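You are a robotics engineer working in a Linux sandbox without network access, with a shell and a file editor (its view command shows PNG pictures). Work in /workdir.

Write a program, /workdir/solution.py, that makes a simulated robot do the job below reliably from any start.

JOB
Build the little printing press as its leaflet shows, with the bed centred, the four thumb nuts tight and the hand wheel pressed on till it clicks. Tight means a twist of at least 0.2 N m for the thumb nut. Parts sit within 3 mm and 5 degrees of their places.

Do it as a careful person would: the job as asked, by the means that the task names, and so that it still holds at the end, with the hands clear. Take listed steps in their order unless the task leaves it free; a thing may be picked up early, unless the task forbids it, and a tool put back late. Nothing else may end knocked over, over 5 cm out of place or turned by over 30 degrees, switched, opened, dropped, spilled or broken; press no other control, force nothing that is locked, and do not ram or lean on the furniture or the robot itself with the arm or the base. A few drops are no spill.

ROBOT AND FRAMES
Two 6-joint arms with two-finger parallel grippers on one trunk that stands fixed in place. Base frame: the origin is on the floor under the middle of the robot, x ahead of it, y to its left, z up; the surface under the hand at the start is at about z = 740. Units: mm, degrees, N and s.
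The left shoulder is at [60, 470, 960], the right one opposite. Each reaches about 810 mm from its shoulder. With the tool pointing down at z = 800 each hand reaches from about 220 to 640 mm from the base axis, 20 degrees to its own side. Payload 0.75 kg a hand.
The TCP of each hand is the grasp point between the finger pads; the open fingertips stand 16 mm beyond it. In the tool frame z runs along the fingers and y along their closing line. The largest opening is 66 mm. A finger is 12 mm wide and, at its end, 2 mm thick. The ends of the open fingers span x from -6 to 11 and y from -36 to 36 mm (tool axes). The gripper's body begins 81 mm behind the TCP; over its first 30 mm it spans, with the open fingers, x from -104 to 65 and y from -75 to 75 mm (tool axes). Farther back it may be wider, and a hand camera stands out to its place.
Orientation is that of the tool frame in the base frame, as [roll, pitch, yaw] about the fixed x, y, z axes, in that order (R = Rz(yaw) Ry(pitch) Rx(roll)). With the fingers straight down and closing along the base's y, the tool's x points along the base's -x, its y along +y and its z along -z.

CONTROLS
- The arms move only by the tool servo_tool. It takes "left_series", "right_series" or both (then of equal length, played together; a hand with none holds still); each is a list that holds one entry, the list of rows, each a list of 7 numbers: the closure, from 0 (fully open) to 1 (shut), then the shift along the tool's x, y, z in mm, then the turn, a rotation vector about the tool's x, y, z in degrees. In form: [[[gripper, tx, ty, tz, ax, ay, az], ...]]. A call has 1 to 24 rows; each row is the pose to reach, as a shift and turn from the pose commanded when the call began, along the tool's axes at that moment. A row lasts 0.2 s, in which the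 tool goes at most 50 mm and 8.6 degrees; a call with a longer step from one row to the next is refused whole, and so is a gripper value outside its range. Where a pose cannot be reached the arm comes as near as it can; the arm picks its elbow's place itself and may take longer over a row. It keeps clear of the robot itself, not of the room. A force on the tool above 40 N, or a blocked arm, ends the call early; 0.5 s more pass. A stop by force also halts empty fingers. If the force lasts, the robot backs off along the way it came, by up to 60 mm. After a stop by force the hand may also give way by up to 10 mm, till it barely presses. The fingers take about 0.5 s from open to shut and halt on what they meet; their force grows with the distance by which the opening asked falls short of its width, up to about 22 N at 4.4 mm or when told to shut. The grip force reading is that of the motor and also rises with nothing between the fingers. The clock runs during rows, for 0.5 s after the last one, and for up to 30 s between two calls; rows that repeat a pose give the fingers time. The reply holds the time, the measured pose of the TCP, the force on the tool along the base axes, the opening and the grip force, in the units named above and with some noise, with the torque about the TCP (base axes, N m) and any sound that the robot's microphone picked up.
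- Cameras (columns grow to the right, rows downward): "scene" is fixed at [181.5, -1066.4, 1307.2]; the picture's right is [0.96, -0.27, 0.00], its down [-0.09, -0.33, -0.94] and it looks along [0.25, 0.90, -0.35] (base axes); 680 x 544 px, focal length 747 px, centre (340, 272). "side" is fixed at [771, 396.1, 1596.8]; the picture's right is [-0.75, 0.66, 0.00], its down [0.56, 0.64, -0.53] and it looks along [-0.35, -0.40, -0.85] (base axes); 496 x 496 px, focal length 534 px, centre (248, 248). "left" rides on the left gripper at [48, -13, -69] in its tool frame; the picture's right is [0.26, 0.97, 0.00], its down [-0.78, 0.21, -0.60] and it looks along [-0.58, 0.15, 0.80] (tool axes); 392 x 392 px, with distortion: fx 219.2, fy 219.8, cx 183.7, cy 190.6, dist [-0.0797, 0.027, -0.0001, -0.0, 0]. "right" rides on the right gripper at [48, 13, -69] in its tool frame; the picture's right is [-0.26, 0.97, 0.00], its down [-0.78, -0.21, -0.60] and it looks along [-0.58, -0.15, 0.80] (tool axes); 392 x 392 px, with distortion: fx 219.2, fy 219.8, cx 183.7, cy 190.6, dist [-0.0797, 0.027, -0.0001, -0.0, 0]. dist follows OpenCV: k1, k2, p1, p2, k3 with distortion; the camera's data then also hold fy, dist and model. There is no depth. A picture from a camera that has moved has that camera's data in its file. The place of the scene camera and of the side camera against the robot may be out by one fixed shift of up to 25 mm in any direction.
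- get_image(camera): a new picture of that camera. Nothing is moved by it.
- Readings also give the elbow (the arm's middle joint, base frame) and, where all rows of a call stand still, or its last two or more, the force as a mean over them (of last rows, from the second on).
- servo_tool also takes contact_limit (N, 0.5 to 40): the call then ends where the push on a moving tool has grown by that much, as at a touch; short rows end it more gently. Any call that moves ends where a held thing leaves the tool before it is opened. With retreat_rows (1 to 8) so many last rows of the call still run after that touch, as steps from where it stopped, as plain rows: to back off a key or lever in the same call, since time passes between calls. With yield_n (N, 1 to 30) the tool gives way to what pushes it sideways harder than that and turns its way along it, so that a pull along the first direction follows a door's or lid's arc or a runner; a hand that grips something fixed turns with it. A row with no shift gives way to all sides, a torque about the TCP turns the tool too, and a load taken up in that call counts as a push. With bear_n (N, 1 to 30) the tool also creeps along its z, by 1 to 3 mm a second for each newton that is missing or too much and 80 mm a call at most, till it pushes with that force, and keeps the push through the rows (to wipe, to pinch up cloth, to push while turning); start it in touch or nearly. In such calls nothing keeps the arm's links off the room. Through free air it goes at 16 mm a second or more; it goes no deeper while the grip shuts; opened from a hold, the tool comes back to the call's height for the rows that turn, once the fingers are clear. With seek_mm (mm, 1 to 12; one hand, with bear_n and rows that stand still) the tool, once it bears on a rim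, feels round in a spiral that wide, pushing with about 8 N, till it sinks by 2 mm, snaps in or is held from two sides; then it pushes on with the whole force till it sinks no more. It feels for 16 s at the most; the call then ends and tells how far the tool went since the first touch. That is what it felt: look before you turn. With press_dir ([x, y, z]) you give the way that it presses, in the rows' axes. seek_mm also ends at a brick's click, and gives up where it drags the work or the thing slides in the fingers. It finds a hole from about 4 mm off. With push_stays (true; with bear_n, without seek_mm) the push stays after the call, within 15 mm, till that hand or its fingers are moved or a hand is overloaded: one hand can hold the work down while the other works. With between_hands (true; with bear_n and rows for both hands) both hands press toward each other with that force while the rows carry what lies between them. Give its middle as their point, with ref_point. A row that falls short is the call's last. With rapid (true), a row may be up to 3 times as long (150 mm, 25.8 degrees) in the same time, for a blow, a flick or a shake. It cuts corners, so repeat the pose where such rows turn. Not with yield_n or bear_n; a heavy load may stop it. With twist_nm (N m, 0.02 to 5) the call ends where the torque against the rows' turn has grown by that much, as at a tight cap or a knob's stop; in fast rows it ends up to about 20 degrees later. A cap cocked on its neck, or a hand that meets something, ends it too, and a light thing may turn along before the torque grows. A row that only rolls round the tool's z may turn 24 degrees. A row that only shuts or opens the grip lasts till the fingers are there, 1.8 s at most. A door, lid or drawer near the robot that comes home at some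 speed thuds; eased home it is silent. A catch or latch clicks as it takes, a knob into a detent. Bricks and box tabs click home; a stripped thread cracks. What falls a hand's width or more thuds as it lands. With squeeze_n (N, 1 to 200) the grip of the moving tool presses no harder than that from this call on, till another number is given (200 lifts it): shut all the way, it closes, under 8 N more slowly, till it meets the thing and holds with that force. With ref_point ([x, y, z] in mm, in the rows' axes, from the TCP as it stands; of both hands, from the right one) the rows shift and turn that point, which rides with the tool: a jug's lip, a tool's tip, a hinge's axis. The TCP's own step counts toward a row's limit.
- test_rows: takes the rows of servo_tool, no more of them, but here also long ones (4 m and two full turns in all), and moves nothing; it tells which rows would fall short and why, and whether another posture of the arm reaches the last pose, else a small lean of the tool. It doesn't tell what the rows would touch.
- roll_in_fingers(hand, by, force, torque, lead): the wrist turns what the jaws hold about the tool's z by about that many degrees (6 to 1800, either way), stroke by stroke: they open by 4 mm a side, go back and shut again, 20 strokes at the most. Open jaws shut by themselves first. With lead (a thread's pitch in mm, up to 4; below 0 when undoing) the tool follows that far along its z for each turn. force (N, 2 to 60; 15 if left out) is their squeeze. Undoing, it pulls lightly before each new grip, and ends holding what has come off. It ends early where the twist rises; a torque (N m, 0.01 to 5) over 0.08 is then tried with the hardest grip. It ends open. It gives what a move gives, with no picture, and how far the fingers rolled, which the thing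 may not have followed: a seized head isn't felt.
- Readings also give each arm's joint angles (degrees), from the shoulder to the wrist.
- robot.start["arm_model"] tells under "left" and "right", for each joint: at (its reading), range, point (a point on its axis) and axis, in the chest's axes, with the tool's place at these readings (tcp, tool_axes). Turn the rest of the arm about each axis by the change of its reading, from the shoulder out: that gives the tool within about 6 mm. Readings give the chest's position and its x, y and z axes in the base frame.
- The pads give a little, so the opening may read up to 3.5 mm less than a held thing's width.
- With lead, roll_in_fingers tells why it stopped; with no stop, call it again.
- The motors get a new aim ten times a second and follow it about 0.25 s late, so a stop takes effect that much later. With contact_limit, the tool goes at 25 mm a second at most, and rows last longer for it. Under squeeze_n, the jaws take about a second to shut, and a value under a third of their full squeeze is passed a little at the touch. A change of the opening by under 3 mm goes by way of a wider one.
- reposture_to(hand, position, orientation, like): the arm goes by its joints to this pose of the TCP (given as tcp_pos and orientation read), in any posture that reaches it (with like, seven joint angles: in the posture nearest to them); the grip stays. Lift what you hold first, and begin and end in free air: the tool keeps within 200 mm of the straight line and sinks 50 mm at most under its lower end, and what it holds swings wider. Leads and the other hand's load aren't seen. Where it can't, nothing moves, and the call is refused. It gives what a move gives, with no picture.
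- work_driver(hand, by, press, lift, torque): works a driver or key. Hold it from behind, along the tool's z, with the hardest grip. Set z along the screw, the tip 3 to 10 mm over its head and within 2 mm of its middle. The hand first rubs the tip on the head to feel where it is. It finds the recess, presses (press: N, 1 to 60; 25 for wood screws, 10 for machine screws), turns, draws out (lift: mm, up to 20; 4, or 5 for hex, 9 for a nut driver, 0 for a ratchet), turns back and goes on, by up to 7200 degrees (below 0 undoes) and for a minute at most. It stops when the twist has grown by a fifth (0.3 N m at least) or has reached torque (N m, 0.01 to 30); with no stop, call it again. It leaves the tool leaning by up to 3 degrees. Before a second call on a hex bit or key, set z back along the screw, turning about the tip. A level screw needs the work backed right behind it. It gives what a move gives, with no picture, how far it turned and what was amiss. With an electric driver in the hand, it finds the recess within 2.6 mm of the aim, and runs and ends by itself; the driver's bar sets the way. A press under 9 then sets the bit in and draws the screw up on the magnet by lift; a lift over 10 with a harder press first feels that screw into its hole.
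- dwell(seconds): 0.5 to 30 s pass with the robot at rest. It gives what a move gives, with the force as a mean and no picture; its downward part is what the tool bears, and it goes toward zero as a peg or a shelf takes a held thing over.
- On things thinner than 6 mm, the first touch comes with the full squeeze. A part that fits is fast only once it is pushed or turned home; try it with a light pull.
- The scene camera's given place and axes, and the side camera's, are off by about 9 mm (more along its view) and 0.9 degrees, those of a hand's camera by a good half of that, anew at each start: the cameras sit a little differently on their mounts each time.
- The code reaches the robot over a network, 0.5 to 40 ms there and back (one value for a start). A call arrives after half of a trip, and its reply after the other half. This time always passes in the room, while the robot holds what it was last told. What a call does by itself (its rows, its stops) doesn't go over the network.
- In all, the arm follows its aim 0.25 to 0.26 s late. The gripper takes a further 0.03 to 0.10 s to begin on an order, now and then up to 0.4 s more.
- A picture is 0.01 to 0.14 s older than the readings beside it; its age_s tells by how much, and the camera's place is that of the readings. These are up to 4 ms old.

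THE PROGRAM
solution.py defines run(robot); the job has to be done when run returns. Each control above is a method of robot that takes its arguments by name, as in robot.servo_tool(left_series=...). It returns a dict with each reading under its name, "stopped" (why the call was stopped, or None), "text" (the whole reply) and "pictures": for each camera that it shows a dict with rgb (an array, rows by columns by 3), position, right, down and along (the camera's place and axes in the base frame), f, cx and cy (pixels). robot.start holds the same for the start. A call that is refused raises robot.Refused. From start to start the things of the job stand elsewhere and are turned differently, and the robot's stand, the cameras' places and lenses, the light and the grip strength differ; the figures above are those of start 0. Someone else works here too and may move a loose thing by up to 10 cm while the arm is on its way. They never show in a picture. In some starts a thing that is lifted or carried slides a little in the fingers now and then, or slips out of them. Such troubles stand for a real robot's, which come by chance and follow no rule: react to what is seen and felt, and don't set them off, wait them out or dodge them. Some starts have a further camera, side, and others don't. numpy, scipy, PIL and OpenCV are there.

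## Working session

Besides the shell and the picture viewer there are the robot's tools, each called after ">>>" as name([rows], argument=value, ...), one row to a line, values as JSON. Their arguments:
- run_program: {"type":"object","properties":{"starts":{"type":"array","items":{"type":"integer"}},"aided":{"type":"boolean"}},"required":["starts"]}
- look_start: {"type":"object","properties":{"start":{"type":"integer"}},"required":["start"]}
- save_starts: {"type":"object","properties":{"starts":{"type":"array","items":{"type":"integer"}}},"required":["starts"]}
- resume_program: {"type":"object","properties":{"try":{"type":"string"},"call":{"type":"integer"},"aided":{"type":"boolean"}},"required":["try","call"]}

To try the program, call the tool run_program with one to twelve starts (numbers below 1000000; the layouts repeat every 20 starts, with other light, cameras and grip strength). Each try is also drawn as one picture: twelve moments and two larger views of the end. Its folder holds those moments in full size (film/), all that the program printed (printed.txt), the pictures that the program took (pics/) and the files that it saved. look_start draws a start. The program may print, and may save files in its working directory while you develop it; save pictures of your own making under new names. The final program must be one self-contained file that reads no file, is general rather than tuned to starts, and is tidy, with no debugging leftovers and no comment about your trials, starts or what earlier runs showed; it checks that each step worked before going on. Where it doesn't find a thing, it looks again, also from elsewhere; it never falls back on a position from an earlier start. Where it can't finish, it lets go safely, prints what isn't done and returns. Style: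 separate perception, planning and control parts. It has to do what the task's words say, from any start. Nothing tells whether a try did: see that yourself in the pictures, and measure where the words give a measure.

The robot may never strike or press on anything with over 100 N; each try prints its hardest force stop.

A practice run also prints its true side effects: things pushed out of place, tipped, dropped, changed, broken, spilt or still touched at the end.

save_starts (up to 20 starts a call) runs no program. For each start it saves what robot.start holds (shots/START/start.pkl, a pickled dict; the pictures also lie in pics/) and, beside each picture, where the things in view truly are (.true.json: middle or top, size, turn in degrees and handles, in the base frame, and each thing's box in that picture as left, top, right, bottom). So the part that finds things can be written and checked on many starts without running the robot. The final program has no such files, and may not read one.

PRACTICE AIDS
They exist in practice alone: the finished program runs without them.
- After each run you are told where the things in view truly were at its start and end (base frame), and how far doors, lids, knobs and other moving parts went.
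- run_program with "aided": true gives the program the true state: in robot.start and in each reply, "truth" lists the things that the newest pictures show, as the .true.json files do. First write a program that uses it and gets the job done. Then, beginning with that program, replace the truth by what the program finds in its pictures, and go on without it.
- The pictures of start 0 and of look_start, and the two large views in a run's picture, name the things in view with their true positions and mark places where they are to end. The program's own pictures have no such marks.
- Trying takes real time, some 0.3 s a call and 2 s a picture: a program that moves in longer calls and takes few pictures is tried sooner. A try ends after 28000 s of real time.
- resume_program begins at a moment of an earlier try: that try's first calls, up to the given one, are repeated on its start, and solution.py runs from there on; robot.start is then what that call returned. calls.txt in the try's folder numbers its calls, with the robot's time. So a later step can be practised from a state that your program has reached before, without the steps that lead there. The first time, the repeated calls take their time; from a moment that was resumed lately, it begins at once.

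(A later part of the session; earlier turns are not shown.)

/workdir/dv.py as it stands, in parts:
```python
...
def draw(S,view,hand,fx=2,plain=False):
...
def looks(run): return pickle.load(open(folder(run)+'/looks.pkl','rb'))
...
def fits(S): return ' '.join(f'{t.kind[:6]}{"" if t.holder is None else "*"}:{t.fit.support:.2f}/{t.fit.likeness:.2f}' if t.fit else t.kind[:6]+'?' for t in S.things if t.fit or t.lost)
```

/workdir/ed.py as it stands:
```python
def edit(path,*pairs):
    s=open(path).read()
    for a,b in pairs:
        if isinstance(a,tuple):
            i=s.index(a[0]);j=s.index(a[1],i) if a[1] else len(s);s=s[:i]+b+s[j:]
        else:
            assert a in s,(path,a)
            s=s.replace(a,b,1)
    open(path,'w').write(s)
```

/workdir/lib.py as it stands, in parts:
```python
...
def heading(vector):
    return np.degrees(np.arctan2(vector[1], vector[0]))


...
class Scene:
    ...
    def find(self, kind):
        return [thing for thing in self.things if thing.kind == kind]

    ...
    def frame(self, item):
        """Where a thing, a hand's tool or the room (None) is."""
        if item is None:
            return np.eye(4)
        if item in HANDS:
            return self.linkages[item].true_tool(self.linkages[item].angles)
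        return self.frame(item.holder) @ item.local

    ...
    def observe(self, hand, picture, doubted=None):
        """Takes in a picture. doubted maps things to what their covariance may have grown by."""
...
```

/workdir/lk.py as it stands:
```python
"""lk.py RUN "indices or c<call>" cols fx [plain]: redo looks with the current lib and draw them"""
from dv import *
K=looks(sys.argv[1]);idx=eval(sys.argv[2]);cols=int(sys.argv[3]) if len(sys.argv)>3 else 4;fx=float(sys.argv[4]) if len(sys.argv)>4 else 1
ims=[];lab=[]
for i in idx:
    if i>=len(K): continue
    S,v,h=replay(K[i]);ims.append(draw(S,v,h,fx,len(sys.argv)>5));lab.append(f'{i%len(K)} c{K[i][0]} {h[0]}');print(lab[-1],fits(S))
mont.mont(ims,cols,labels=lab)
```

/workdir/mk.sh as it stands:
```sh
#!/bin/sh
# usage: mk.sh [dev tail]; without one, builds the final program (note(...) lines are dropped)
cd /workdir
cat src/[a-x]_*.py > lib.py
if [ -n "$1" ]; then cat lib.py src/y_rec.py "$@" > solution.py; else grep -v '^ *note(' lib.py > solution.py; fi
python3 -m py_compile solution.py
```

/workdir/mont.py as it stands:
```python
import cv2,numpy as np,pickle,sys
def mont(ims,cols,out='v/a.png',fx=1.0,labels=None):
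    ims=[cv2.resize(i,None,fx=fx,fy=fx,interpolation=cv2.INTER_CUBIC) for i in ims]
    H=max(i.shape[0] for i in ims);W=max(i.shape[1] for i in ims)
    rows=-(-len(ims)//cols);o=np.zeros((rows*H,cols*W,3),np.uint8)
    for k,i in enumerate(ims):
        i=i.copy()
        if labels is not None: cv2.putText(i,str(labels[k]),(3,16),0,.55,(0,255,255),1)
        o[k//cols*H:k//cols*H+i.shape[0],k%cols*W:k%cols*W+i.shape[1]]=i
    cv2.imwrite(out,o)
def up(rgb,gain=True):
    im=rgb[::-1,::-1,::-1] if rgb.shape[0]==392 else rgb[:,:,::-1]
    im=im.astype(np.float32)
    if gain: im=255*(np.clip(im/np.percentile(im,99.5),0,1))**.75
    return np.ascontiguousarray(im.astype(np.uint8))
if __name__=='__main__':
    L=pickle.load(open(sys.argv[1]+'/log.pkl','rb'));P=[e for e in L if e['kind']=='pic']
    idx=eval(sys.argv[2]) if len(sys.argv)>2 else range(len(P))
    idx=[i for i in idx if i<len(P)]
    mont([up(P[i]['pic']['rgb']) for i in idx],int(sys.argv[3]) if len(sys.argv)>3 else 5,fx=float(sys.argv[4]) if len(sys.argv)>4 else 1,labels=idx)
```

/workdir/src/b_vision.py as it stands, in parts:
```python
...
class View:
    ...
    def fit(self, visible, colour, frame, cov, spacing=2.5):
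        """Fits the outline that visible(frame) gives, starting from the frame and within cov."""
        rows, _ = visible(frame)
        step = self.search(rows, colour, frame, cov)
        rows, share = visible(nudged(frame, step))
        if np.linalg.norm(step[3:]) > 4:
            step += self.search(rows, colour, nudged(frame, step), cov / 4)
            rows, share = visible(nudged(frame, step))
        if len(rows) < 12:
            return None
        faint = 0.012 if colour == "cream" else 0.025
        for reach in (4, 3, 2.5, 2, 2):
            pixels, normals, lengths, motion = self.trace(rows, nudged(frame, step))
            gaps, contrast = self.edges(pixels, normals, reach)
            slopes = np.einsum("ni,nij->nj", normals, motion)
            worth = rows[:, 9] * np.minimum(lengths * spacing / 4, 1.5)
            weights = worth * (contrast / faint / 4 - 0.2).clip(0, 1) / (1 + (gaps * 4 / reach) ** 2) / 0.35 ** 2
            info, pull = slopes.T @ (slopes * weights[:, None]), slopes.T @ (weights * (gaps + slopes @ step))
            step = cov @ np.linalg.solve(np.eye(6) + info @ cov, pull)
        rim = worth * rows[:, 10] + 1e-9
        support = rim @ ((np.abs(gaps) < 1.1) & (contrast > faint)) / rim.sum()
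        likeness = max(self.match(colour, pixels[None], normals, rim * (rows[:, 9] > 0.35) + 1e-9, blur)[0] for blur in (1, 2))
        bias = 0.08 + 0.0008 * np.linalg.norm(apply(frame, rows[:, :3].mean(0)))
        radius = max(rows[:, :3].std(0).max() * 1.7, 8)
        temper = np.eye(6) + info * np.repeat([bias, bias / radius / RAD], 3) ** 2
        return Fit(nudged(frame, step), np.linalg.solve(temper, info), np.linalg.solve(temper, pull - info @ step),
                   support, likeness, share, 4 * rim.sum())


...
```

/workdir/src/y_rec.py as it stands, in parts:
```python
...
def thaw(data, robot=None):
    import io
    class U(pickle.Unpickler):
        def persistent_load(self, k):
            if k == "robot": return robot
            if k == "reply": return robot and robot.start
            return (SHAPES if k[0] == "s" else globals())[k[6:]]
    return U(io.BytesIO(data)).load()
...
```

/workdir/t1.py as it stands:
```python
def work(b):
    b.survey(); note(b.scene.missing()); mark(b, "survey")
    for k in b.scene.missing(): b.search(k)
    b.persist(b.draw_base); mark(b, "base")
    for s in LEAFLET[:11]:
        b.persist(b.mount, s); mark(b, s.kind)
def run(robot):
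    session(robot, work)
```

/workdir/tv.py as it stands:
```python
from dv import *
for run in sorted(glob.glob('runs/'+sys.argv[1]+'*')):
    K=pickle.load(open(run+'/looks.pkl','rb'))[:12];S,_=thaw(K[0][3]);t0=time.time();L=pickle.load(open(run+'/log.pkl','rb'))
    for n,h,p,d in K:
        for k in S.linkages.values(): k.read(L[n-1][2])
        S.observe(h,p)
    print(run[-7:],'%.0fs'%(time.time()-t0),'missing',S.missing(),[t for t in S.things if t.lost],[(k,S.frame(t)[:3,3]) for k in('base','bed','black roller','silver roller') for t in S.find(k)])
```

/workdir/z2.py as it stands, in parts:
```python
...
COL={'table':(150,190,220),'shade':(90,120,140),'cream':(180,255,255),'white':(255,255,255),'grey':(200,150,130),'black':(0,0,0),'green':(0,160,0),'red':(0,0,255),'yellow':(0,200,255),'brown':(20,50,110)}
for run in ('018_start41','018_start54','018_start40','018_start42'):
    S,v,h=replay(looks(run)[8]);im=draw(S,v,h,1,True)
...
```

View /workdir/start0/pics/000_side.png

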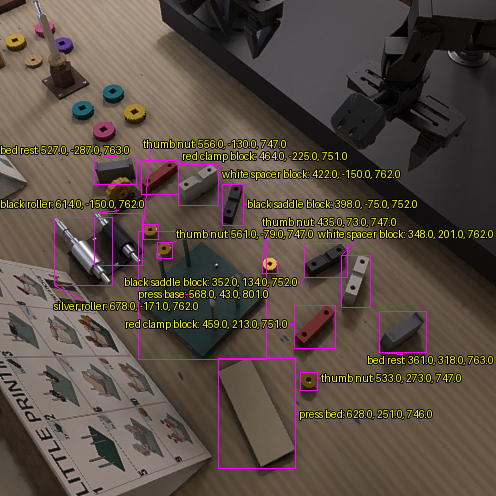

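View /workdir/v/leaflet.png

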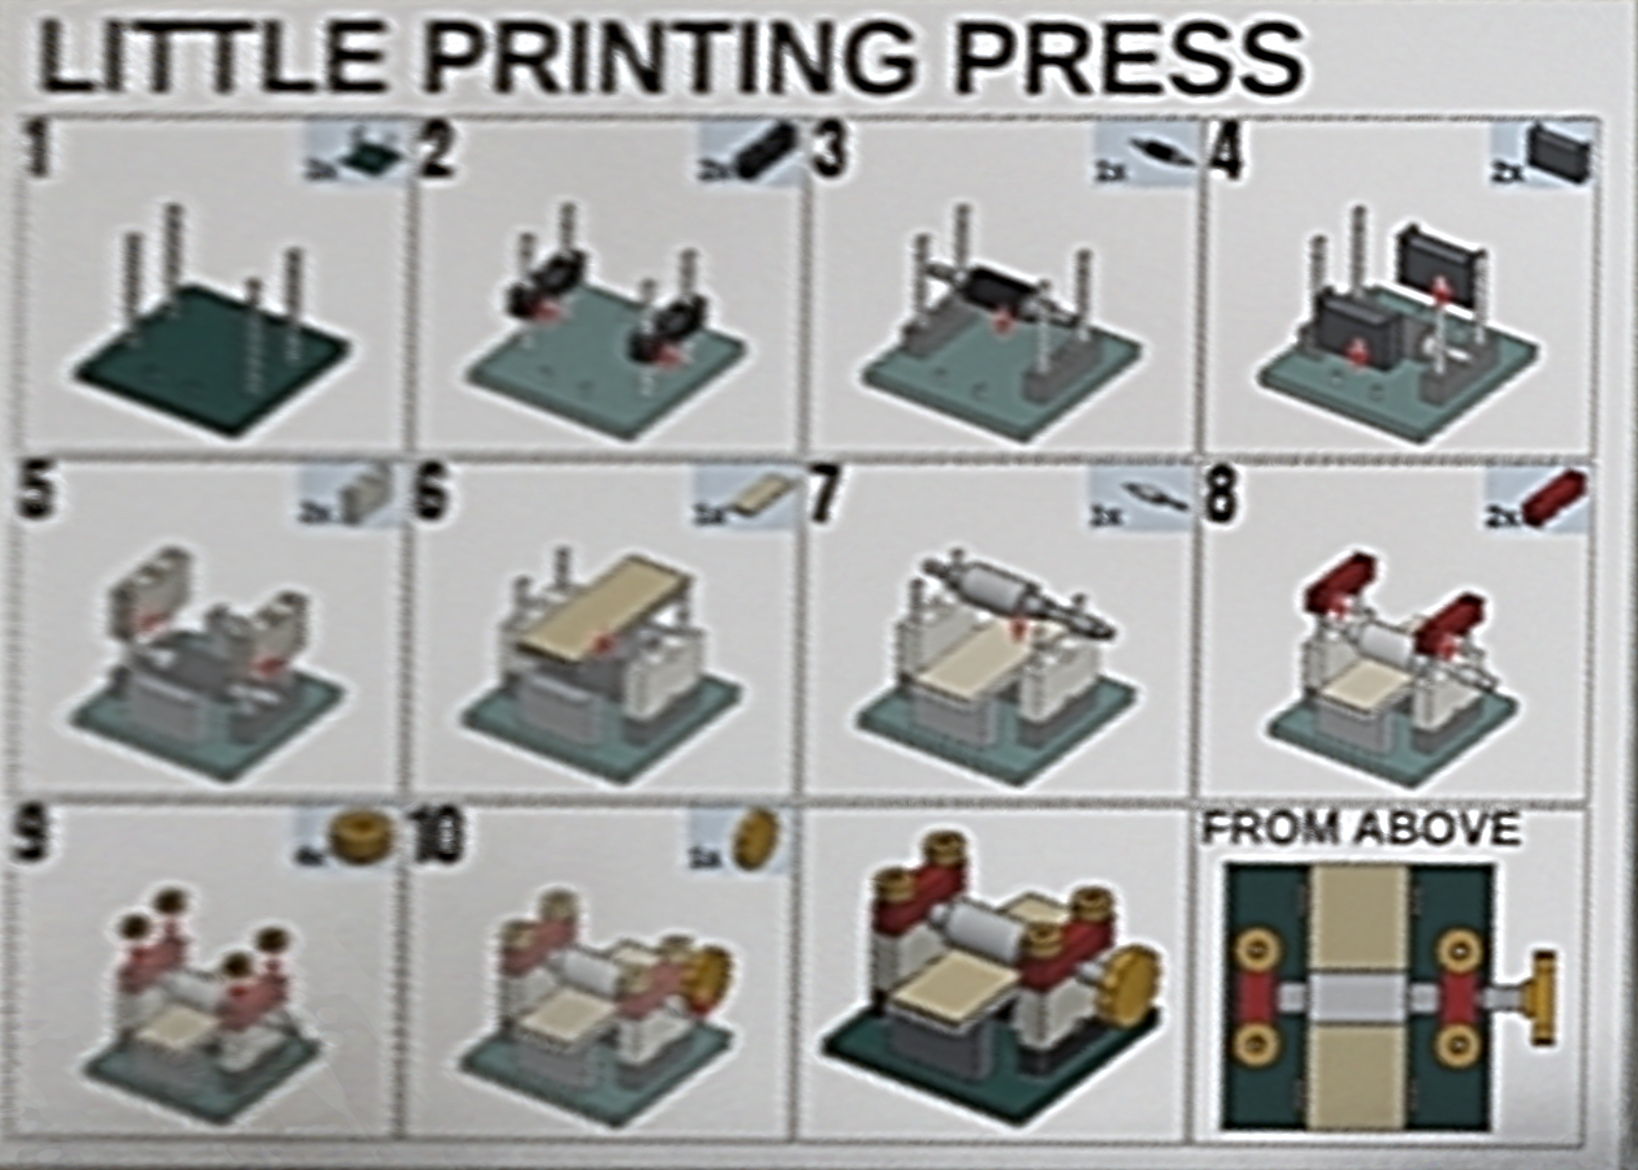

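```bash
cd /workdir && cat > tb.py <<'E'
from dv import *
K=looks('018_start54');print(len(K))
ims=[]
for i in range(38,len(K)):
    n,h,p,data=K[i];S,d=thaw(data);B=S.find('base')[0];B.lost=True
    t0=time.time();v=S.observe(h,p,d);print(i,n,h,B.lost,S.frame(B)[:3,3],round(heading(S.frame(B)[:3,0]),1),fits(S),'%.1f'%(time.time()-t0));ims.append(draw(S,v,h,1))
mont.mont(ims,4)
E
python3 tb.py
```

```text
58
38 152 right True [322.7  12.6 739.7] -92.8 base? black :0.95/0.54 wheel:0.86/0.65 spacer:0.99/0.37 saddle:0.98/0.55 clamp:1.00/0.75 0.8
39 157 right True [322.7  12.6 739.7] -92.8 base? wheel:0.80/0.66 spacer:0.98/0.39 saddle*:0.96/0.55 0.8
40 159 right False [303.5  19.2 740. ] -95.1 base:0.75/0.65 black :0.90/0.34 nut:0.84/0.81 spacer:0.85/0.56 saddle*:0.98/0.52 silver:0.83/0.46 0.7
41 161 right False [301.8  18.6 740.6] -94.4 base:0.78/0.55 black :0.88/0.34 rest:0.59/0.39 spacer:0.77/0.51 saddle*:0.98/0.53 0.7
42 166 right False [304.2  19.1 740. ] -95.1 base:0.78/0.64 black :0.93/0.44 nut:0.88/0.88 spacer:0.81/0.47 saddle*:0.99/0.56 silver:0.75/0.50 0.8
43 170 right False [303.3  18.5 740.6] -94.1 base:0.78/0.51 black :0.81/0.39 nut:0.89/0.88 rest:0.75/0.47 spacer:0.86/0.48 saddle*:0.94/0.55 0.7
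44 174 right False [304.2  19.  740. ] -95.2 base:0.79/0.61 black :0.77/0.44 nut:0.91/0.87 spacer:0.84/0.50 saddle*:0.98/0.54 1.0
45 182 right False [304.2  18.7 740. ] -95.1 base:0.76/0.61 black :0.88/0.39 nut:0.89/0.88 nut:0.90/0.83 spacer:0.79/0.51 saddle*:0.90/0.54 0.7
46 190 right False [304.   19.  740.1] -95.3 base:0.74/0.61 black :0.87/0.40 nut:0.89/0.88 nut:0.90/0.85 spacer:0.88/0.48 saddle*:0.99/0.54 0.7
47 196 right False [304.3  19.2 740. ] -95.0 base:0.76/0.61 black :0.79/0.40 nut:0.90/0.88 nut:0.86/0.84 rest:0.83/0.61 spacer:0.84/0.49 saddle*:1.00/0.53 0.7
48 201 right False [303.1  19.6 740.7] -93.9 base:0.77/0.50 black :0.81/0.43 nut:0.93/0.88 nut:0.86/0.83 rest:0.80/0.62 spacer:0.83/0.51 saddle*:1.00/0.52 0.7
49 209 right False [304.4  19.2 740. ] -95.1 base:0.78/0.63 black :0.89/0.37 nut:0.92/0.83 rest:0.90/0.66 spacer:0.86/0.51 saddle*:0.98/0.55 0.7
50 213 right False [304.4  19.3 740. ] -95.0 base:0.82/0.64 black :0.91/0.39 nut:0.81/0.84 rest:0.85/0.66 spacer:0.89/0.50 saddle*:0.98/0.55 0.7
51 221 right False [304.5  19.1 740. ] -95.1 base:0.79/0.64 black :0.94/0.41 nut:0.99/0.88 nut:0.87/0.82 spacer:0.87/0.47 saddle*:1.00/0.56 0.7
52 229 right False [303.9  19.3 740.3] -95.4 base:0.76/0.62 black :0.90/0.41 nut:0.88/0.89 nut:0.90/0.84 rest:0.88/0.61 spacer:0.72/0.48 saddle*:1.00/0.55 silver:0.78/0.47 0.8
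53 237 right False [304.4  19.3 740. ] -95.0 base:0.77/0.61 black :0.92/0.38 nut:0.92/0.88 rest:0.91/0.64 spacer:0.78/0.49 saddle*:0.99/0.55 0.7
54 245 right False [303.6  19.5 740.4] -95.5 base:0.77/0.61 black :0.86/0.42 nut:0.90/0.88 nut:0.90/0.84 rest:0.77/0.63 spacer:0.84/0.51 saddle*:1.00/0.53 0.7
55 251 right False [304.3  19.5 740. ] -95.0 base:0.77/0.61 black :0.85/0.41 nut:0.89/0.88 nut:0.88/0.85 rest:0.85/0.62 spacer:0.87/0.49 saddle*:0.92/0.54 0.8
56 256 right False [304.3  19.5 740. ] -95.0 base:0.80/0.63 black :0.92/0.41 nut:0.94/0.88 nut:0.90/0.84 rest:0.96/0.66 spacer:0.79/0.49 saddle*:0.98/0.55 0.9
57 261 right False [304.4  19.4 740. ] -95.1 base:0.75/0.62 black :0.88/0.43 nut:0.87/0.87 nut:0.89/0.84 rest:0.84/0.64 spacer:0.75/0.52 saddle*:0.93/0.53 0.8
```

```bash
cd /workdir && cat > tb.py <<'E'
from dv import *
K=looks('018_start54');print(len(K))
ims=[]
for i in (36,37,40,41,57):
    n,h,p,data=K[i];S,d=thaw(data);B=S.find('base')[0];B.lost=i>=40
    v=S.observe(h,p,d);print(i,n,h,B.lost,S.frame(B)[:3,3],round(heading(S.frame(B)[:3,0]),1));ims.append(draw(S,v,h,1.3))
mont.mont(ims,3)
E
python3 tb.py; ls runs/018_start54 | head -30
```

```text
58
36 147 left False [323.1  12.7 739.7] -92.8
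37 150 right False [322.7  12.6 739.7] -92.8
40 159 right False [303.5  19.2 740. ] -95.1
41 161 right False [301.8  18.6 740.6] -94.4
57 261 right False [304.4  19.4 740. ] -95.1
calls.txt
film
film.png
log.pkl
looks.pkl
pics
printed.txt
solution.py
state100.pkl
state147.pkl
state26.pkl
```

View /workdir/v/a.png

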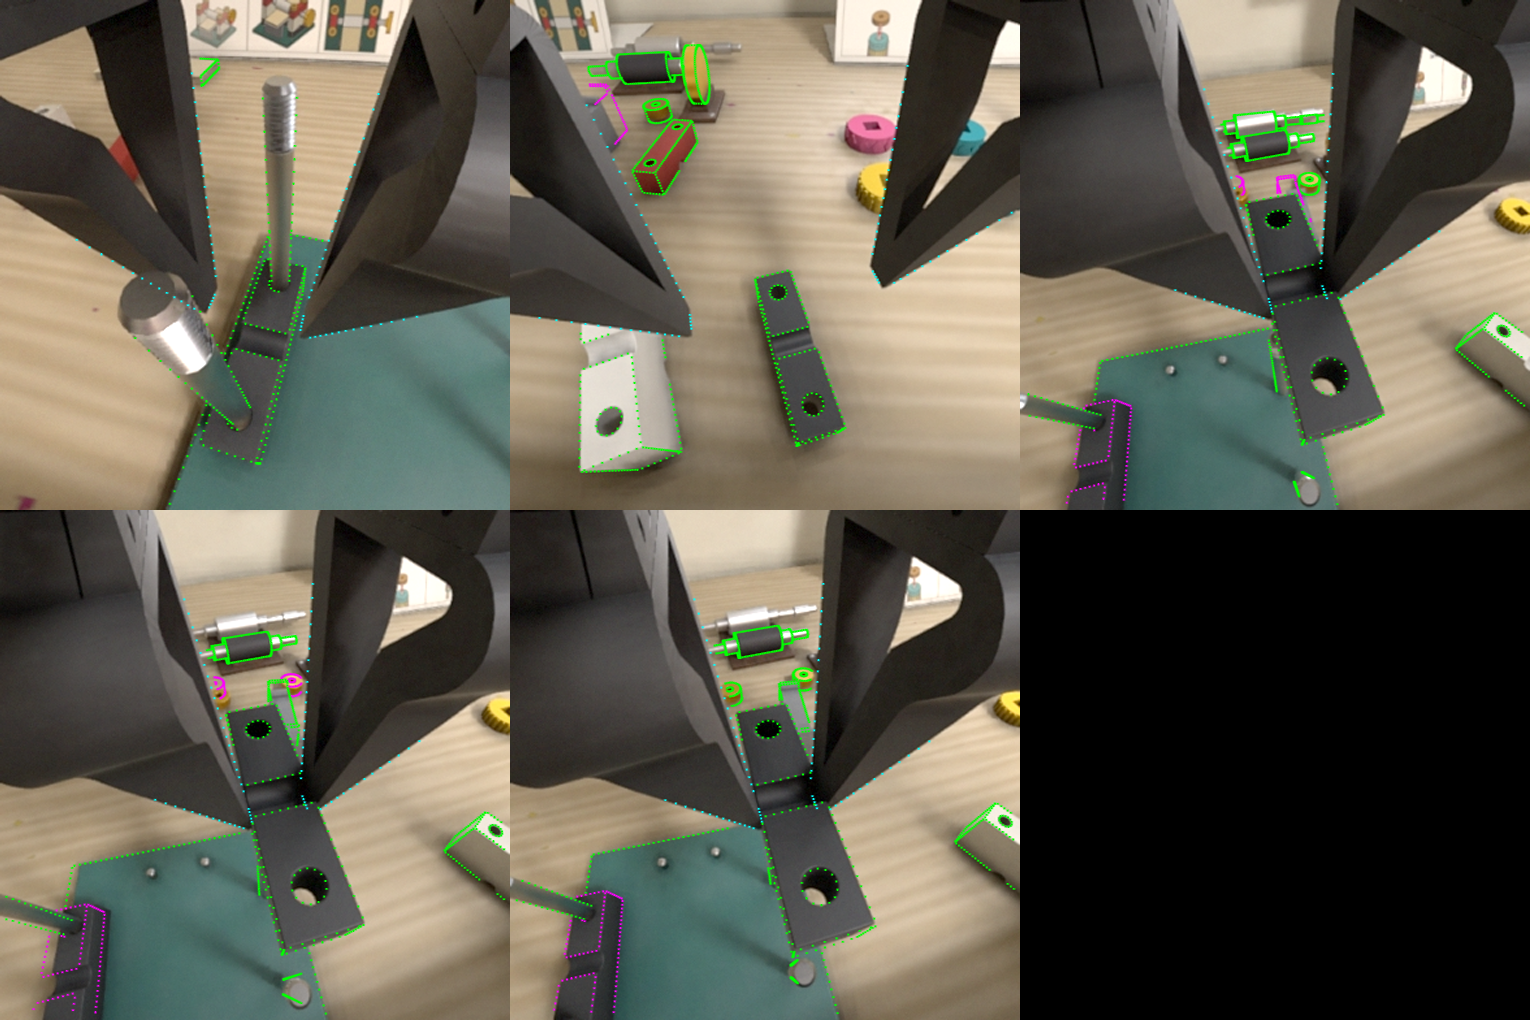

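```bash
cd /workdir && python3 - <<'E'
from ed import edit
edit('src/b_vision.py',("""        bias = 0.08 + 0.0008""","""        likeness *= 1.5 if colour == "steel" else 1
        bias = 0.08 + 0.0008"""))
E
./mk.sh t1.py && python3 tv.py 018 2>&1 | cut -c1-330
```

```text
start40 12s missing [] [] [('base', array([560.7,  35.9, 739.9])), ('bed', array([619.7, 244.4, 745.5])), ('black roller', array([ 605.6, -157.1,  761.9])), ('silver roller', array([ 670.8, -157.1,  760.6]))]
start41 17s missing ['clamp'] [] [('base', array([563.8,  57.3, 739.9])), ('bed', array([630.1, 260.2, 745.6])), ('black roller', array([ 612.4, -156.4,  761.4])), ('silver roller', array([ 678. , -156.9,  760.5]))]
start42 16s missing ['silver roller'] [] [('base', array([556.9,  52.7, 740. ])), ('bed', array([652.9, 258.4, 745.6])), ('black roller', array([ 609.9, -154.1,  762.1]))]
start54 16s missing [] [] [('base', array([555. ,  74.3, 739.9])), ('bed', array([657.4, 274.9, 745.5])), ('black roller', array([ 620.6, -139.3,  762.1])), ('silver roller', array([ 686.1, -138.6,  761.8]))]
```

>>> run_program(starts=[42,43,46,50,51])

```text
start 42: the program ran to its end; ended at 178 s after 94 calls; force stops 0; side effects: none; picture: runs/019_start42/film.png
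truly, at the start (base frame, mm): press base middle [560.0, 57.0, 801.0], turned -82.0 degrees; black saddle block middle [445.0, 231.0, 752.0], turned -84.0 degrees; white spacer block middle [410.0, 116.0, 762.0], turned -102.0 degrees; red clamp block middle [477.0, 339.0, 751.0], turned -119.0 degrees; bed rest middle [368.0, 354.0, 763.0], turned 17.0 degrees; black saddle block middle [358.0, 55.0, 752.0], turned -74.0 degrees; white spacer block middle [447.0, -156.0, 762.0], turned -96.0 degrees; red clamp block middle [447.0, -99.0, 751.0], turned -103.0 degrees; bed rest middle [515.0, -274.0, 763.0], turned -21.0 degrees; black roller middle [614.0, -150.0, 762.0], turned -180.0 degrees; silver roller middle [678.0, -170.0, 762.0], turned 180.0 degrees; press bed middle [657.0, 262.0, 746.0], turned -4.0 degrees; thumb nut middle [567.0, 191.0, 747.0], turned 126.0 degrees; thumb nut middle [584.0, 266.0, 747.0], turned 58.0 degrees; thumb nut middle [434.0, 30.0, 747.0], turned 68.0 degrees; thumb nut middle [553.0, -104.0, 747.0], turned 94.0 degrees
truly, at the end (base frame, mm): press base middle [560.0, 57.0, 801.0], turned -82.0 degrees; black saddle block middle [445.0, 231.0, 752.0], turned -84.0 degrees; white spacer block middle [410.0, 116.0, 762.0], turned -102.0 degrees; red clamp block middle [477.0, 339.0, 751.0], turned -119.0 degrees; bed rest middle [368.0, 354.0, 763.0], turned 17.0 degrees; black saddle block middle [358.0, 55.0, 752.0], turned -74.0 degrees; white spacer block middle [447.0, -156.0, 762.0], turned -96.0 degrees; red clamp block middle [447.0, -99.0, 751.0], turned -103.0 degrees; bed rest middle [515.0, -274.0, 763.0], turned -21.0 degrees; black roller middle [614.0, -150.0, 762.0], turned -180.0 degrees; silver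 roller middle [678.0, -170.0, 762.0], turned 180.0 degrees; press bed middle [657.0, 262.0, 746.0], turned -4.0 degrees; thumb nut middle [567.0, 191.0, 747.0], turned 126.0 degrees; thumb nut middle [584.0, 266.0, 747.0], turned 58.0 degrees; thumb nut middle [434.0, 30.0, 747.0], turned 68.0 degrees; thumb nut middle [553.0, -104.0, 747.0], turned 94.0 degrees
['silver roller']
== survey call 26 clock 43.9 real 74
Traceback (most recent call last):
  File "solution.py", line 1711, in session
    work(b)
    ~~~~^^^
  File "solution.py", line 1719, in work
    for k in b.scene.missing(): b.search(k)
                                ~~~~~~~~^^^
  File "solution.py", line 1330, in search
    raise Trouble(f"a {kind} is not to be found")
<run_path>.Trouble: a silver roller is not to be found

start 43: the program ran to its end; ended at 848 s after 610 calls; force stops 1, the hardest at 40 N; side effects: none; picture: runs/019_start43/film.png
truly, at the start (base frame, mm): press base middle [554.0, 59.0, 801.0], turned -79.0 degrees; black saddle block middle [379.0, 181.0, 752.0], turned -81.0 degrees; white spacer block middle [424.0, 236.0, 762.0], turned -92.0 degrees; red clamp block middle [376.0, 316.0, 751.0], turned -93.0 degrees; bed rest middle [403.0, 384.0, 763.0], turned -39.0 degrees; black saddle block middle [376.0, -53.0, 752.0], turned -73.0 degrees; white spacer block middle [436.0, -154.0, 762.0], turned -74.0 degrees; red clamp block middle [452.0, -209.0, 751.0], turned -93.0 degrees; bed rest middle [538.0, -304.0, 763.0], turned -19.0 degrees; black roller middle [614.0, -150.0, 762.0], turned -180.0 degrees; silver roller middle [678.0, -170.0, 762.0], turned 180.0 degrees; press bed middle [643.0, 282.0, 746.0], turned -15.0 degrees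; thumb nut middle [556.0, 198.0, 747.0], turned 61.0 degrees; thumb nut middle [531.0, 247.0, 747.0], turned 99.0 degrees; thumb nut middle [564.0, -66.0, 747.0], turned 87.0 degrees; thumb nut middle [528.0, -157.0, 747.0], turned 88.0 degrees
truly, at the end (base frame, mm): press base middle [323.0, 17.0, 801.0], turned -97.0 degrees; black saddle block middle [331.0, 77.0, 767.0], turned -97.0 degrees; white spacer block middle [331.0, 77.0, 801.0], turned -97.0 degrees; red clamp block middle [248.0, 181.0, 751.0], turned -118.0 degrees; bed rest middle [381.0, 9.0, 778.0], turned 83.0 degrees; black saddle block middle [316.0, -43.0, 767.0], turned -97.0 degrees; white spacer block middle [315.0, -43.0, 801.0], turned -97.0 degrees; red clamp block middle [452.0, -209.0, 751.0], turned -93.0 degrees; bed rest middle [266.0, 25.0, 778.0], turned 83.0 degrees; black roller middle [324.0, 18.0, 779.0], turned -7.0 degrees; silver roller middle [678.0, -170.0, 762.0], turned 180.0 degrees; press bed middle [256.0, 411.0, 746.0], turned -24.0 degrees; thumb nut middle [276.0, 239.0, 747.0], turned 29.0 degrees; thumb nut middle [352.0, 225.0, 747.0], turned 83.0 degrees; thumb nut middle [564.0, -66.0, 747.0], turned 87.0 degrees; thumb nut middle [528.0, -157.0, 747.0], turned 88.0 degrees
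 [-4.2, -5.6, 0.8]
   slide 61.5 -0.6 [-0.2 -0.2 61.1 -0.2 -0.1 -0. ] [0.5, 1.6, 3.5]
   slide 41.1 -1.0 [ 0.2  0.1 41.2  0.2  0.1 -0.1] [0.7, 1.9, 4.5]
   slide 21.2 -0.9 [-0.3 -0.5 21.5 -0.1  0.1 -0.1] [1.5, 1.6, 4.7]
   slide 1.5 -0.6 [ 0.  -0.5  1.5  0.3  0.2 -0.1] [0.3, 1.6, 4.2]
   slide -2.5 -0.6 [-0.1 -0.4  0.5 -0.2  0.2 -0.1] [-8.1, -12.0, 5.4]
seated spacer [-0.  -0.7  0.7 -0.5 -0.1 -0.1] [  100.     61.3    62.8 27919.1]
== spacer call 442 clock 634.3 real 1157
press bed [644.7 273.4 754. ] [2.4, -0.7, 9.4]
drawn bed [572.2 296.9 753.7] [14.6, -5.5, 1.9]
press bed [572.9 297.3 752.1] [7.9, -2.6, 13.5]
drawn bed [539.9 307.4 752.5] [16.3, -4.9, 3.1]
press bed [541.3 307.1 752.3] [-15.1, 4.7, 11.5]
drawn bed [507.  316.8 752.2] [15.0, -5.0, 1.8]
TROUBLE no hand gets a grasp on the bed 710.0
press bed [506.6 314.8 751.8] [-5.5, 1.3, 15.3]
drawn bed [475.5 325.1 752. ] [13.6, -4.8, 2.0]
press bed [476.9 324.6 751.9] [-5.7, 0.7, 15.5]
drawn bed [445.4 336.  751.8] [12.2, -4.3, 1.2]
press bed [445.9 337.6 751.9] [-6.9, 1.2, 19.8]
drawn bed [415.8 347.7 751.9] [11.3, -4.0, 2.5]
TROUBLE no hand gets a grasp on the bed 760.4
press bed [420.4 342.6 751.7] [-6.9, 0.4, 21.7]
drawn bed [392.5 353.5 752. ] [11.1, -4.3, 3.9]
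press bed [394.8 354.7 751.6] [-0.7, -0.3, 20.4]
drawn bed [363.4 365.9 751.6] [10.9, -4.3, 3.9]
press bed [363.7 366.3 751.3] [-13.2, 5.5, 24.1]
drawn bed [333.6 375.9 751.7] [9.3, -3.1, 3.1]
TROUBLE no hand gets a grasp on the bed 813.2
press bed [335.6 374.8 751.3] [-6.6, 2.2, 35.0]
drawn bed [307.6 385.4 751.5] [10.9, -3.9, 5.3]
press bed [309.3 384.8 751.1] [-2.8, -0.2, 30.4]
drawn bed [281.3 395.  751.8] [10.1, -4.3, 6.4]
press bed [280.4 397.8 751.4] [-3.9, 0.0, 5.6]
drawn bed [256.2 406.9 751.6] [11.1, -4.2, 13.4]
TROUBLE no hand gets a grasp on the bed 847.8
Traceback (most recent call last):
  File "solution.py", line 1711, in session
    work(b)
    ~~~~^^^
  File "solution.py", line 1722, in work
    b.persist(b.mount, s); mark(b, s.kind)
    ~~~~~~~~~^^^^^^^^^^^^
  File "solution.py", line 1655, in persist
    return step(*arguments)
  File "solution.py", line 1622, in mount
    hand, thing, turned = self.fetch(seat)
                          ~~~~~~~~~~^^^^^^
  File "solution.py", line 1618, in fetch
    hand, thing = self.choose(seat)
                  ~~~~~~~~~~~^^^^^^
  File "solution.py", line 1611, in choose
    raise Trouble(f"no hand gets a grasp on the {seat.kind}")
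<run_path>.Trouble: no hand gets a grasp on the bed

start 46: the program ran to its end; ended at 366 s after 220 calls; force stops 0; side effects: press low0 is still touched; picture: runs/019_start46/film.png
truly, at the start (base frame, mm): press base middle [561.0, 49.0, 801.0], turned -96.0 degrees; black saddle block middle [417.0, 79.0, 752.0], turned -76.0 degrees; white spacer block middle [318.0, 146.0, 762.0], turned -92.0 degrees; red clamp block middle [353.0, 256.0, 751.0], turned -117.0 degrees; bed rest middle [338.0, 321.0, 763.0], turned 4.0 degrees; black saddle block middle [424.0, -81.0, 752.0], turned -100.0 degrees; white spacer block middle [317.0, -29.0, 762.0], turned -50.0 degrees; red clamp block middle [372.0, -180.0, 751.0], turned -118.0 degrees; bed rest middle [499.0, -291.0, 763.0], turned 3.0 degrees; black roller middle [614.0, -150.0, 762.0], turned 180.0 degrees; silver roller middle [678.0, -171.0, 762.0], turned 180.0 degrees; press bed middle [637.0, 289.0, 746.0], turned -18.0 degrees; thumb nut middle [537.0, 194.0, 747.0], turned 85.0 degrees; thumb nut middle [465.0, 240.0, 747.0], turned 72.0 degrees; thumb nut middle [538.0, -96.0, 747.0], turned 109.0 degrees; thumb nut middle [452.0, -159.0, 747.0], turned 96.0 degrees
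truly, at the end (base frame, mm): press base middle [316.0, 6.0, 801.0], turned -98.0 degrees; black saddle block middle [228.0, 399.0, 956.0], turned -149.0 degrees; white spacer block middle [273.0, 216.0, 762.0], turned -115.0 degrees; red clamp block middle [353.0, 256.0, 751.0], turned -117.0 degrees; bed rest middle [338.0, 321.0, 763.0], turned 4.0 degrees; black saddle block middle [299.0, -292.0, 752.0], turned -72.0 degrees; white spacer block middle [256.0, -231.0, 762.0], turned -65.0 degrees; red clamp block middle [372.0, -180.0, 751.0], turned -118.0 degrees; bed rest middle [499.0, -291.0, 763.0], turned 3.0 degrees; black roller middle [614.0, -150.0, 762.0], turned 180.0 degrees; silver roller middle [678.0, -171.0, 762.0], turned 180.0 degrees; press bed middle [637.0, 289.0, 746.0], turned -18.0 degrees; thumb nut middle [537.0, 194.0, 747.0], turned 85.0 degrees; thumb nut middle [465.0, 240.0, 747.0], turned 72.0 degrees; thumb nut middle [538.0, -96.0, 747.0], turned 109.0 degrees; thumb nut middle [452.0, -159.0, 747.0], turned 96.0 degrees
[]
== survey call 26 clock 40.5 real 71
TROUBLE a part slipped out of the fingers 105.3
DROPPED saddle [423.  204.  821.5]
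stud 29.6
stud 7.5
drag None [461.2  34.9 740. ] -100.72743103208191 [475.2  32.9 740. ] -97.3543139542765 [455.7 101.  802.7] [439.1 -28.  798.3] [29.6, 7.6]
drag None [368.8  18.6 740. ] -104.0078677328537 [387.   16.7 740. ] -100.72838837568021 [371.5  85.6 802.9] [347.4 -41.8 798.5] [29.5, 7.5]
drag None [305.  10. 740.] -108.00000000000001 [325.2   8.3 740. ] -102.23413249674734 [311.4  77.  803.5] [284.2 -48.6 798.6] [29.6, 7.5]
== base call 157 clock 253.1 real 433
TROUBLE the saddle is not where it was 257.8
TROUBLE a saddle is not to be found 365.9
Traceback (most recent call last):
  File "solution.py", line 1711, in session
    work(b)
    ~~~~^^^
  File "solution.py", line 1722, in work
    b.persist(b.mount, s); mark(b, s.kind)
    ~~~~~~~~~^^^^^^^^^^^^
  File "solution.py", line 1654, in persist
    self.recover()
    ~~~~~~~~~~~~^^
  File "solution.py", line 1648, in recover
    self.search(thing.kind)
    ~~~~~~~~~~~^^^^^^^^^^^^
  File "solution.py", line 1330, in search
    raise Trouble(f"a {kind} is not to be found")
<run_path>.Trouble: a saddle is not to be found

start 50: the program ran to its end; ended at 766 s after 530 calls; force stops 6, the hardest at 46 N; side effects: none; picture: runs/019_start50/film.png
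truly, at the start (base frame, mm): press base middle [574.0, 39.0, 801.0], turned -79.0 degrees; black saddle block middle [434.0, 170.0, 752.0], turned -93.0 degrees; white spacer block middle [413.0, 252.0, 762.0], turned -96.0 degrees; red clamp block middle [407.0, 297.0, 751.0], turned -96.0 degrees; bed rest middle [378.0, 354.0, 763.0], turned -10.0 degrees; black saddle block middle [468.0, -103.0, 752.0], turned -86.0 degrees; white spacer block middle [358.0, -75.0, 762.0], turned -110.0 degrees; red clamp block middle [401.0, -227.0, 751.0], turned -65.0 degrees; bed rest middle [508.0, -293.0, 763.0], turned -3.0 degrees; black roller middle [614.0, -150.0, 762.0], turned 180.0 degrees; silver roller middle [678.0, -171.0, 762.0], turned 180.0 degrees; press bed middle [630.0, 293.0, 746.0], turned 7.0 degrees; thumb nut middle [417.0, 67.0, 747.0], turned 91.0 degrees; thumb nut middle [553.0, 204.0, 747.0], turned 118.0 degrees; thumb nut middle [563.0, -92.0, 747.0], turned 107.0 degrees; thumb nut middle [437.0, -150.0, 747.0], turned 79.0 degrees
truly, at the end (base frame, mm): press base middle [318.0, 10.0, 801.0], turned -98.0 degrees; black saddle block middle [325.0, 70.0, 767.0], turned -97.0 degrees; white spacer block middle [325.0, 70.0, 801.0], turned -98.0 degrees; red clamp block middle [241.0, 171.0, 750.0], turned -122.0 degrees; bed rest middle [375.0, 2.0, 778.0], turned 82.0 degrees; black saddle block middle [310.0, -49.0, 767.0], turned -97.0 degrees; white spacer block middle [310.0, -50.0, 801.0], turned -97.0 degrees; red clamp block middle [401.0, -227.0, 751.0], turned -65.0 degrees; bed rest middle [260.0, 17.0, 778.0], turned 82.0 degrees; black roller middle [317.0, 11.0, 779.0], turned 173.0 degrees; silver roller middle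 [677.0, -169.0, 762.0], turned -1.0 degrees; press bed middle [329.0, 384.0, 746.0], turned 15.0 degrees; thumb nut middle [269.0, 232.0, 747.0], turned 88.0 degrees; thumb nut middle [343.0, 218.0, 747.0], turned 113.0 degrees; thumb nut middle [563.0, -92.0, 747.0], turned 107.0 degrees; thumb nut middle [437.0, -150.0, 747.0], turned 79.0 degrees
-0.1  0.2 -0.1  0.2 -0.1] [   87.     56.     54.  31159.9]
== spacer call 365 clock 557.7 real 919
peck spacer [0 0] [ 0.8 -0.5 83.7 -0.7 -0.  -0.2]
   slide 81.5 None [ 0.5 -0.4 79.8 -0.   0.   0.1] [3.4, 4.7, 3.9]
   slide 75.3 -1.0 [ 0.2 -0.4 77.   0.1  0.1  0.2] [2.0, 2.2, 4.4]
   slide 61.5 0.7 [ 0.4 -0.2 61.8  0.   0.  -0. ] [1.1, 2.6, 4.2]
   slide 41.8 1.0 [ 0.2 -0.  42.2  0.   0.  -0.2] [0.6, 2.4, 3.1]
   slide 22.2 1.4 [ 0.4 -0.2 22.1 -0.1 -0.1 -0.2] [0.7, 1.7, 3.6]
   slide 2.1 1.3 [ 0.3  0.7  1.6  0.2 -0.1  0.2] [1.5, 2.4, 4.0]
   slide -2.4 0.8 [0.2 1.  0.2 0.1 0.  0.3] [1.4, 2.8, 9.1]
seated spacer [ 0.1  0.3  0.1 -0.1  0.3  0.2] [   94.9    59.6    56.  30249.6]
== spacer call 395 clock 595.8 real 1000
press bed [637.6 293.1 752.1] [-10.8, 4.1, 9.5]
drawn bed [577.4 311.9 752.3] [14.7, -3.6, 1.6]
press bed [576.7 312.1 751.2] [-15.4, 3.2, 11.7]
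drawn bed [544.2 323.  751.3] [15.6, -4.5, 1.9]
press bed [548.6 322.9 751.3] [-15.3, 3.8, 13.3]
drawn bed [515.6 333.3 751.3] [13.7, -3.8, 0.4]
TROUBLE no hand gets a grasp on the bed 651.7
TROUBLE a part slipped out of the fingers 663.6
DROPPED clamp [412.5 297.  765.3]
press bed [517.3 329.  751. ] [2.4, -1.8, 15.6]
drawn bed [485.2 341.3 750.8] [11.6, -4.7, 2.8]
press bed [489.3 344.3 751. ] [-12.5, 3.1, 12.1]
drawn bed [453.8 353.6 751.1] [12.2, -3.1, 0.7]
press bed [455.9 353.6 750.8] [-7.3, 2.5, 14.8]
drawn bed [422.7 362.6 750.8] [11.2, -3.2, 1.4]
TROUBLE no hand gets a grasp on the bed 715.1
press bed [424.1 361.7 750.7] [-2.3, 0.7, 21.0]
drawn bed [393.2 371.3 750.6] [10.4, -3.2, 1.1]
press bed [393.7 370.4 749.7] [-7.8, 3.3, 23.9]
drawn bed [362.6 378.4 749.5] [8.5, -2.1, -0.5]
press bed [363.8 379.4 749.6] [-3.7, 3.0, 27.1]
drawn bed [334.9 385.9 749.8] [10.1, -2.8, 2.9]
TROUBLE no hand gets a grasp on the bed 766.2
Traceback (most recent call last):
  File "solution.py", line 1711, in session
    work(b)
    ~~~~^^^
  File "solution.py", line 1722, in work
    b.persist(b.mount, s); mark(b, s.kind)
    ~~~~~~~~~^^^^^^^^^^^^
  File "solution.py", line 1655, in persist
    return step(*arguments)
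  File "solution.py", line 1622, in mount
    hand, thing, turned = self.fetch(seat)
                          ~~~~~~~~~~^^^^^^
  File "solution.py", line 1618, in fetch
    hand, thing = self.choose(seat)
                  ~~~~~~~~~~~^^^^^^
  File "solution.py", line 1611, in choose
    raise Trouble(f"no hand gets a grasp on the {seat.kind}")
<run_path>.Trouble: no hand gets a grasp on the bed

start 51: the program ran to its end; ended at 182 s after 94 calls; force stops 0; side effects: none; picture: runs/019_start51/film.png
truly, at the start (base frame, mm): press base middle [571.0, 45.0, 801.0], turned -77.0 degrees; black saddle block middle [430.0, 204.0, 752.0], turned -83.0 degrees; white spacer block middle [357.0, 143.0, 762.0], turned -104.0 degrees; red clamp block middle [409.0, 288.0, 751.0], turned -116.0 degrees; bed rest middle [469.0, 408.0, 763.0], turned -29.0 degrees; black saddle block middle [365.0, 10.0, 752.0], turned -71.0 degrees; white spacer block middle [383.0, -143.0, 762.0], turned -121.0 degrees; red clamp block middle [511.0, -177.0, 751.0], turned -82.0 degrees; bed rest middle [472.0, -293.0, 763.0], turned -16.0 degrees; black roller middle [614.0, -150.0, 762.0], turned -180.0 degrees; silver roller middle [678.0, -170.0, 762.0], turned 180.0 degrees; press bed middle [650.0, 256.0, 746.0], turned -5.0 degrees; thumb nut middle [502.0, 226.0, 747.0], turned 96.0 degrees; thumb nut middle [554.0, 260.0, 747.0], turned 113.0 degrees; thumb nut middle [558.0, -87.0, 747.0], turned 70.0 degrees; thumb nut middle [503.0, -129.0, 747.0], turned 96.0 degrees
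truly, at the end (base frame, mm): press base middle [571.0, 45.0, 801.0], turned -77.0 degrees; black saddle block middle [430.0, 204.0, 752.0], turned -83.0 degrees; white spacer block middle [357.0, 143.0, 762.0], turned -104.0 degrees; red clamp block middle [409.0, 288.0, 751.0], turned -116.0 degrees; bed rest middle [469.0, 408.0, 763.0], turned -29.0 degrees; black saddle block middle [365.0, 10.0, 752.0], turned -71.0 degrees; white spacer block middle [383.0, -143.0, 762.0], turned -121.0 degrees; red clamp block middle [511.0, -177.0, 751.0], turned -82.0 degrees; bed rest middle [472.0, -293.0, 763.0], turned -16.0 degrees; black roller middle [614.0, -150.0, 762.0], turned -180.0 degrees; silver roller middle [678.0, -170.0, 762.0], turned 180.0 degrees; press bed middle [650.0, 256.0, 746.0], turned -5.0 degrees; thumb nut middle [502.0, 226.0, 747.0], turned 96.0 degrees; thumb nut middle [554.0, 260.0, 747.0], turned 113.0 degrees; thumb nut middle [558.0, -87.0, 747.0], turned 70.0 degrees; thumb nut middle [503.0, -129.0, 747.0], turned 96.0 degrees
['spacer', 'saddle', 'silver roller']
== survey call 26 clock 44.2 real 77
Traceback (most recent call last):
  File "solution.py", line 1711, in session
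    work(b)
    ~~~~^^^
  File "solution.py", line 1719, in work
    for k in b.scene.missing(): b.search(k)
                                ~~~~~~~~^^^
  File "solution.py", line 1330, in search
    raise Trouble(f"a {kind} is not to be found")
<run_path>.Trouble: a spacer is not to be found
```

```bash
cd /workdir && python3 lk.py 019_start51 "[0,1,2,6,7,8,9,10]" 4 1 | cut -c1-250; cp v/a.png v/b.png; python3 lk.py 019_start42 "[7,8,12,13,14,15,16,17]" 4 1 | cut -c1-200
```

```text
0 c3 l base:0.92/0.83
1 c5 l base:0.83/0.81 nut:0.86/0.87 nut:0.89/0.81 saddle:0.98/0.53
2 c7 l base:0.85/0.81 nut:0.86/0.78 nut:0.93/0.77 bed:0.93/0.61
6 c16 r base:0.90/0.69 nut:0.88/0.83 nut:0.85/0.85 clamp:0.87/0.76 spacer:0.77/0.66 black :0.84/0.36
7 c18 r base:0.79/0.67 nut:0.84/0.77 nut:0.85/0.77 clamp:0.88/0.77 spacer:0.90/0.61 black :0.64/0.28 wheel:0.78/0.64
8 c20 r nut:1.00/0.78 nut:0.86/0.80 clamp:0.80/0.75 black :0.84/0.32 wheel:0.86/0.64
9 c22 r nut:0.86/0.85 clamp:1.00/0.74 black :0.81/0.30 wheel:0.95/0.51
10 c24 r nut:0.84/0.86 clamp:1.00/0.76 wheel:1.00/0.72 rest:1.00/0.77
7 c18 r base:0.86/0.79 nut:0.85/0.84 spacer:1.00/0.77 saddle:1.00/0.57 nut:0.83/0.83 clamp:1.00/0.69 spacer:0.92/0.69 black :0.90/0.44 wheel:0.89/0.67 rest:0.81/0.31
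8 c20 r base:0.97/0.86 nut:0.89/0.77 black :0.93/0.43 wheel:0.88/0.64 rest:0.73/0.30
12 c29 l base:0.94/0.83 nut:0.85/0.79 nut:0.86/0.84 saddle:1.00/0.61 bed:0.79/0.56 clamp:1.00/0.86
13 c32 r base:0.93/0.87 nut:0.83/0.78 spacer:0.97/0.74 black :0.89/0.44 wheel:0.91/0.64 rest:0.77/0.28
14 c34 r base:0.89/0.79 nut:0.86/0.83 spacer:1.00/0.78 saddle:1.00/0.59 nut:0.85/0.87 clamp:1.00/0.68 spacer:0.93/0.68 black :0.83/0.38 wheel:0.90/0.65 rest:0.82/0.31
15 c37 l base:0.89/0.77 nut:0.84/0.86 spacer:1.00/0.78 saddle:0.97/0.41 nut:0.78/0.84 saddle:0.96/0.57 bed:0.71/0.50 clamp:1.00/0.78
16 c39 l base:0.90/0.77 nut:0.87/0.85 nut:0.76/0.84 spacer:0.79/0.54 saddle:0.97/0.40 bed:0.82/0.31 nut:0.83/0.86 clamp:0.99/0.72 spacer:0.96/0.53 black :0.82/0.38 wheel:0.88/0.57
17 c42 r base:0.88/0.80 nut:0.87/0.85 nut:0.96/0.88 spacer:0.82/0.59 saddle:1.00/0.62 nut:0.85/0.87 bed:0.88/0.52 nut:0.87/0.89 clamp:0.89/0.76 spacer:0.98/0.47 black :0.68/0.49
```

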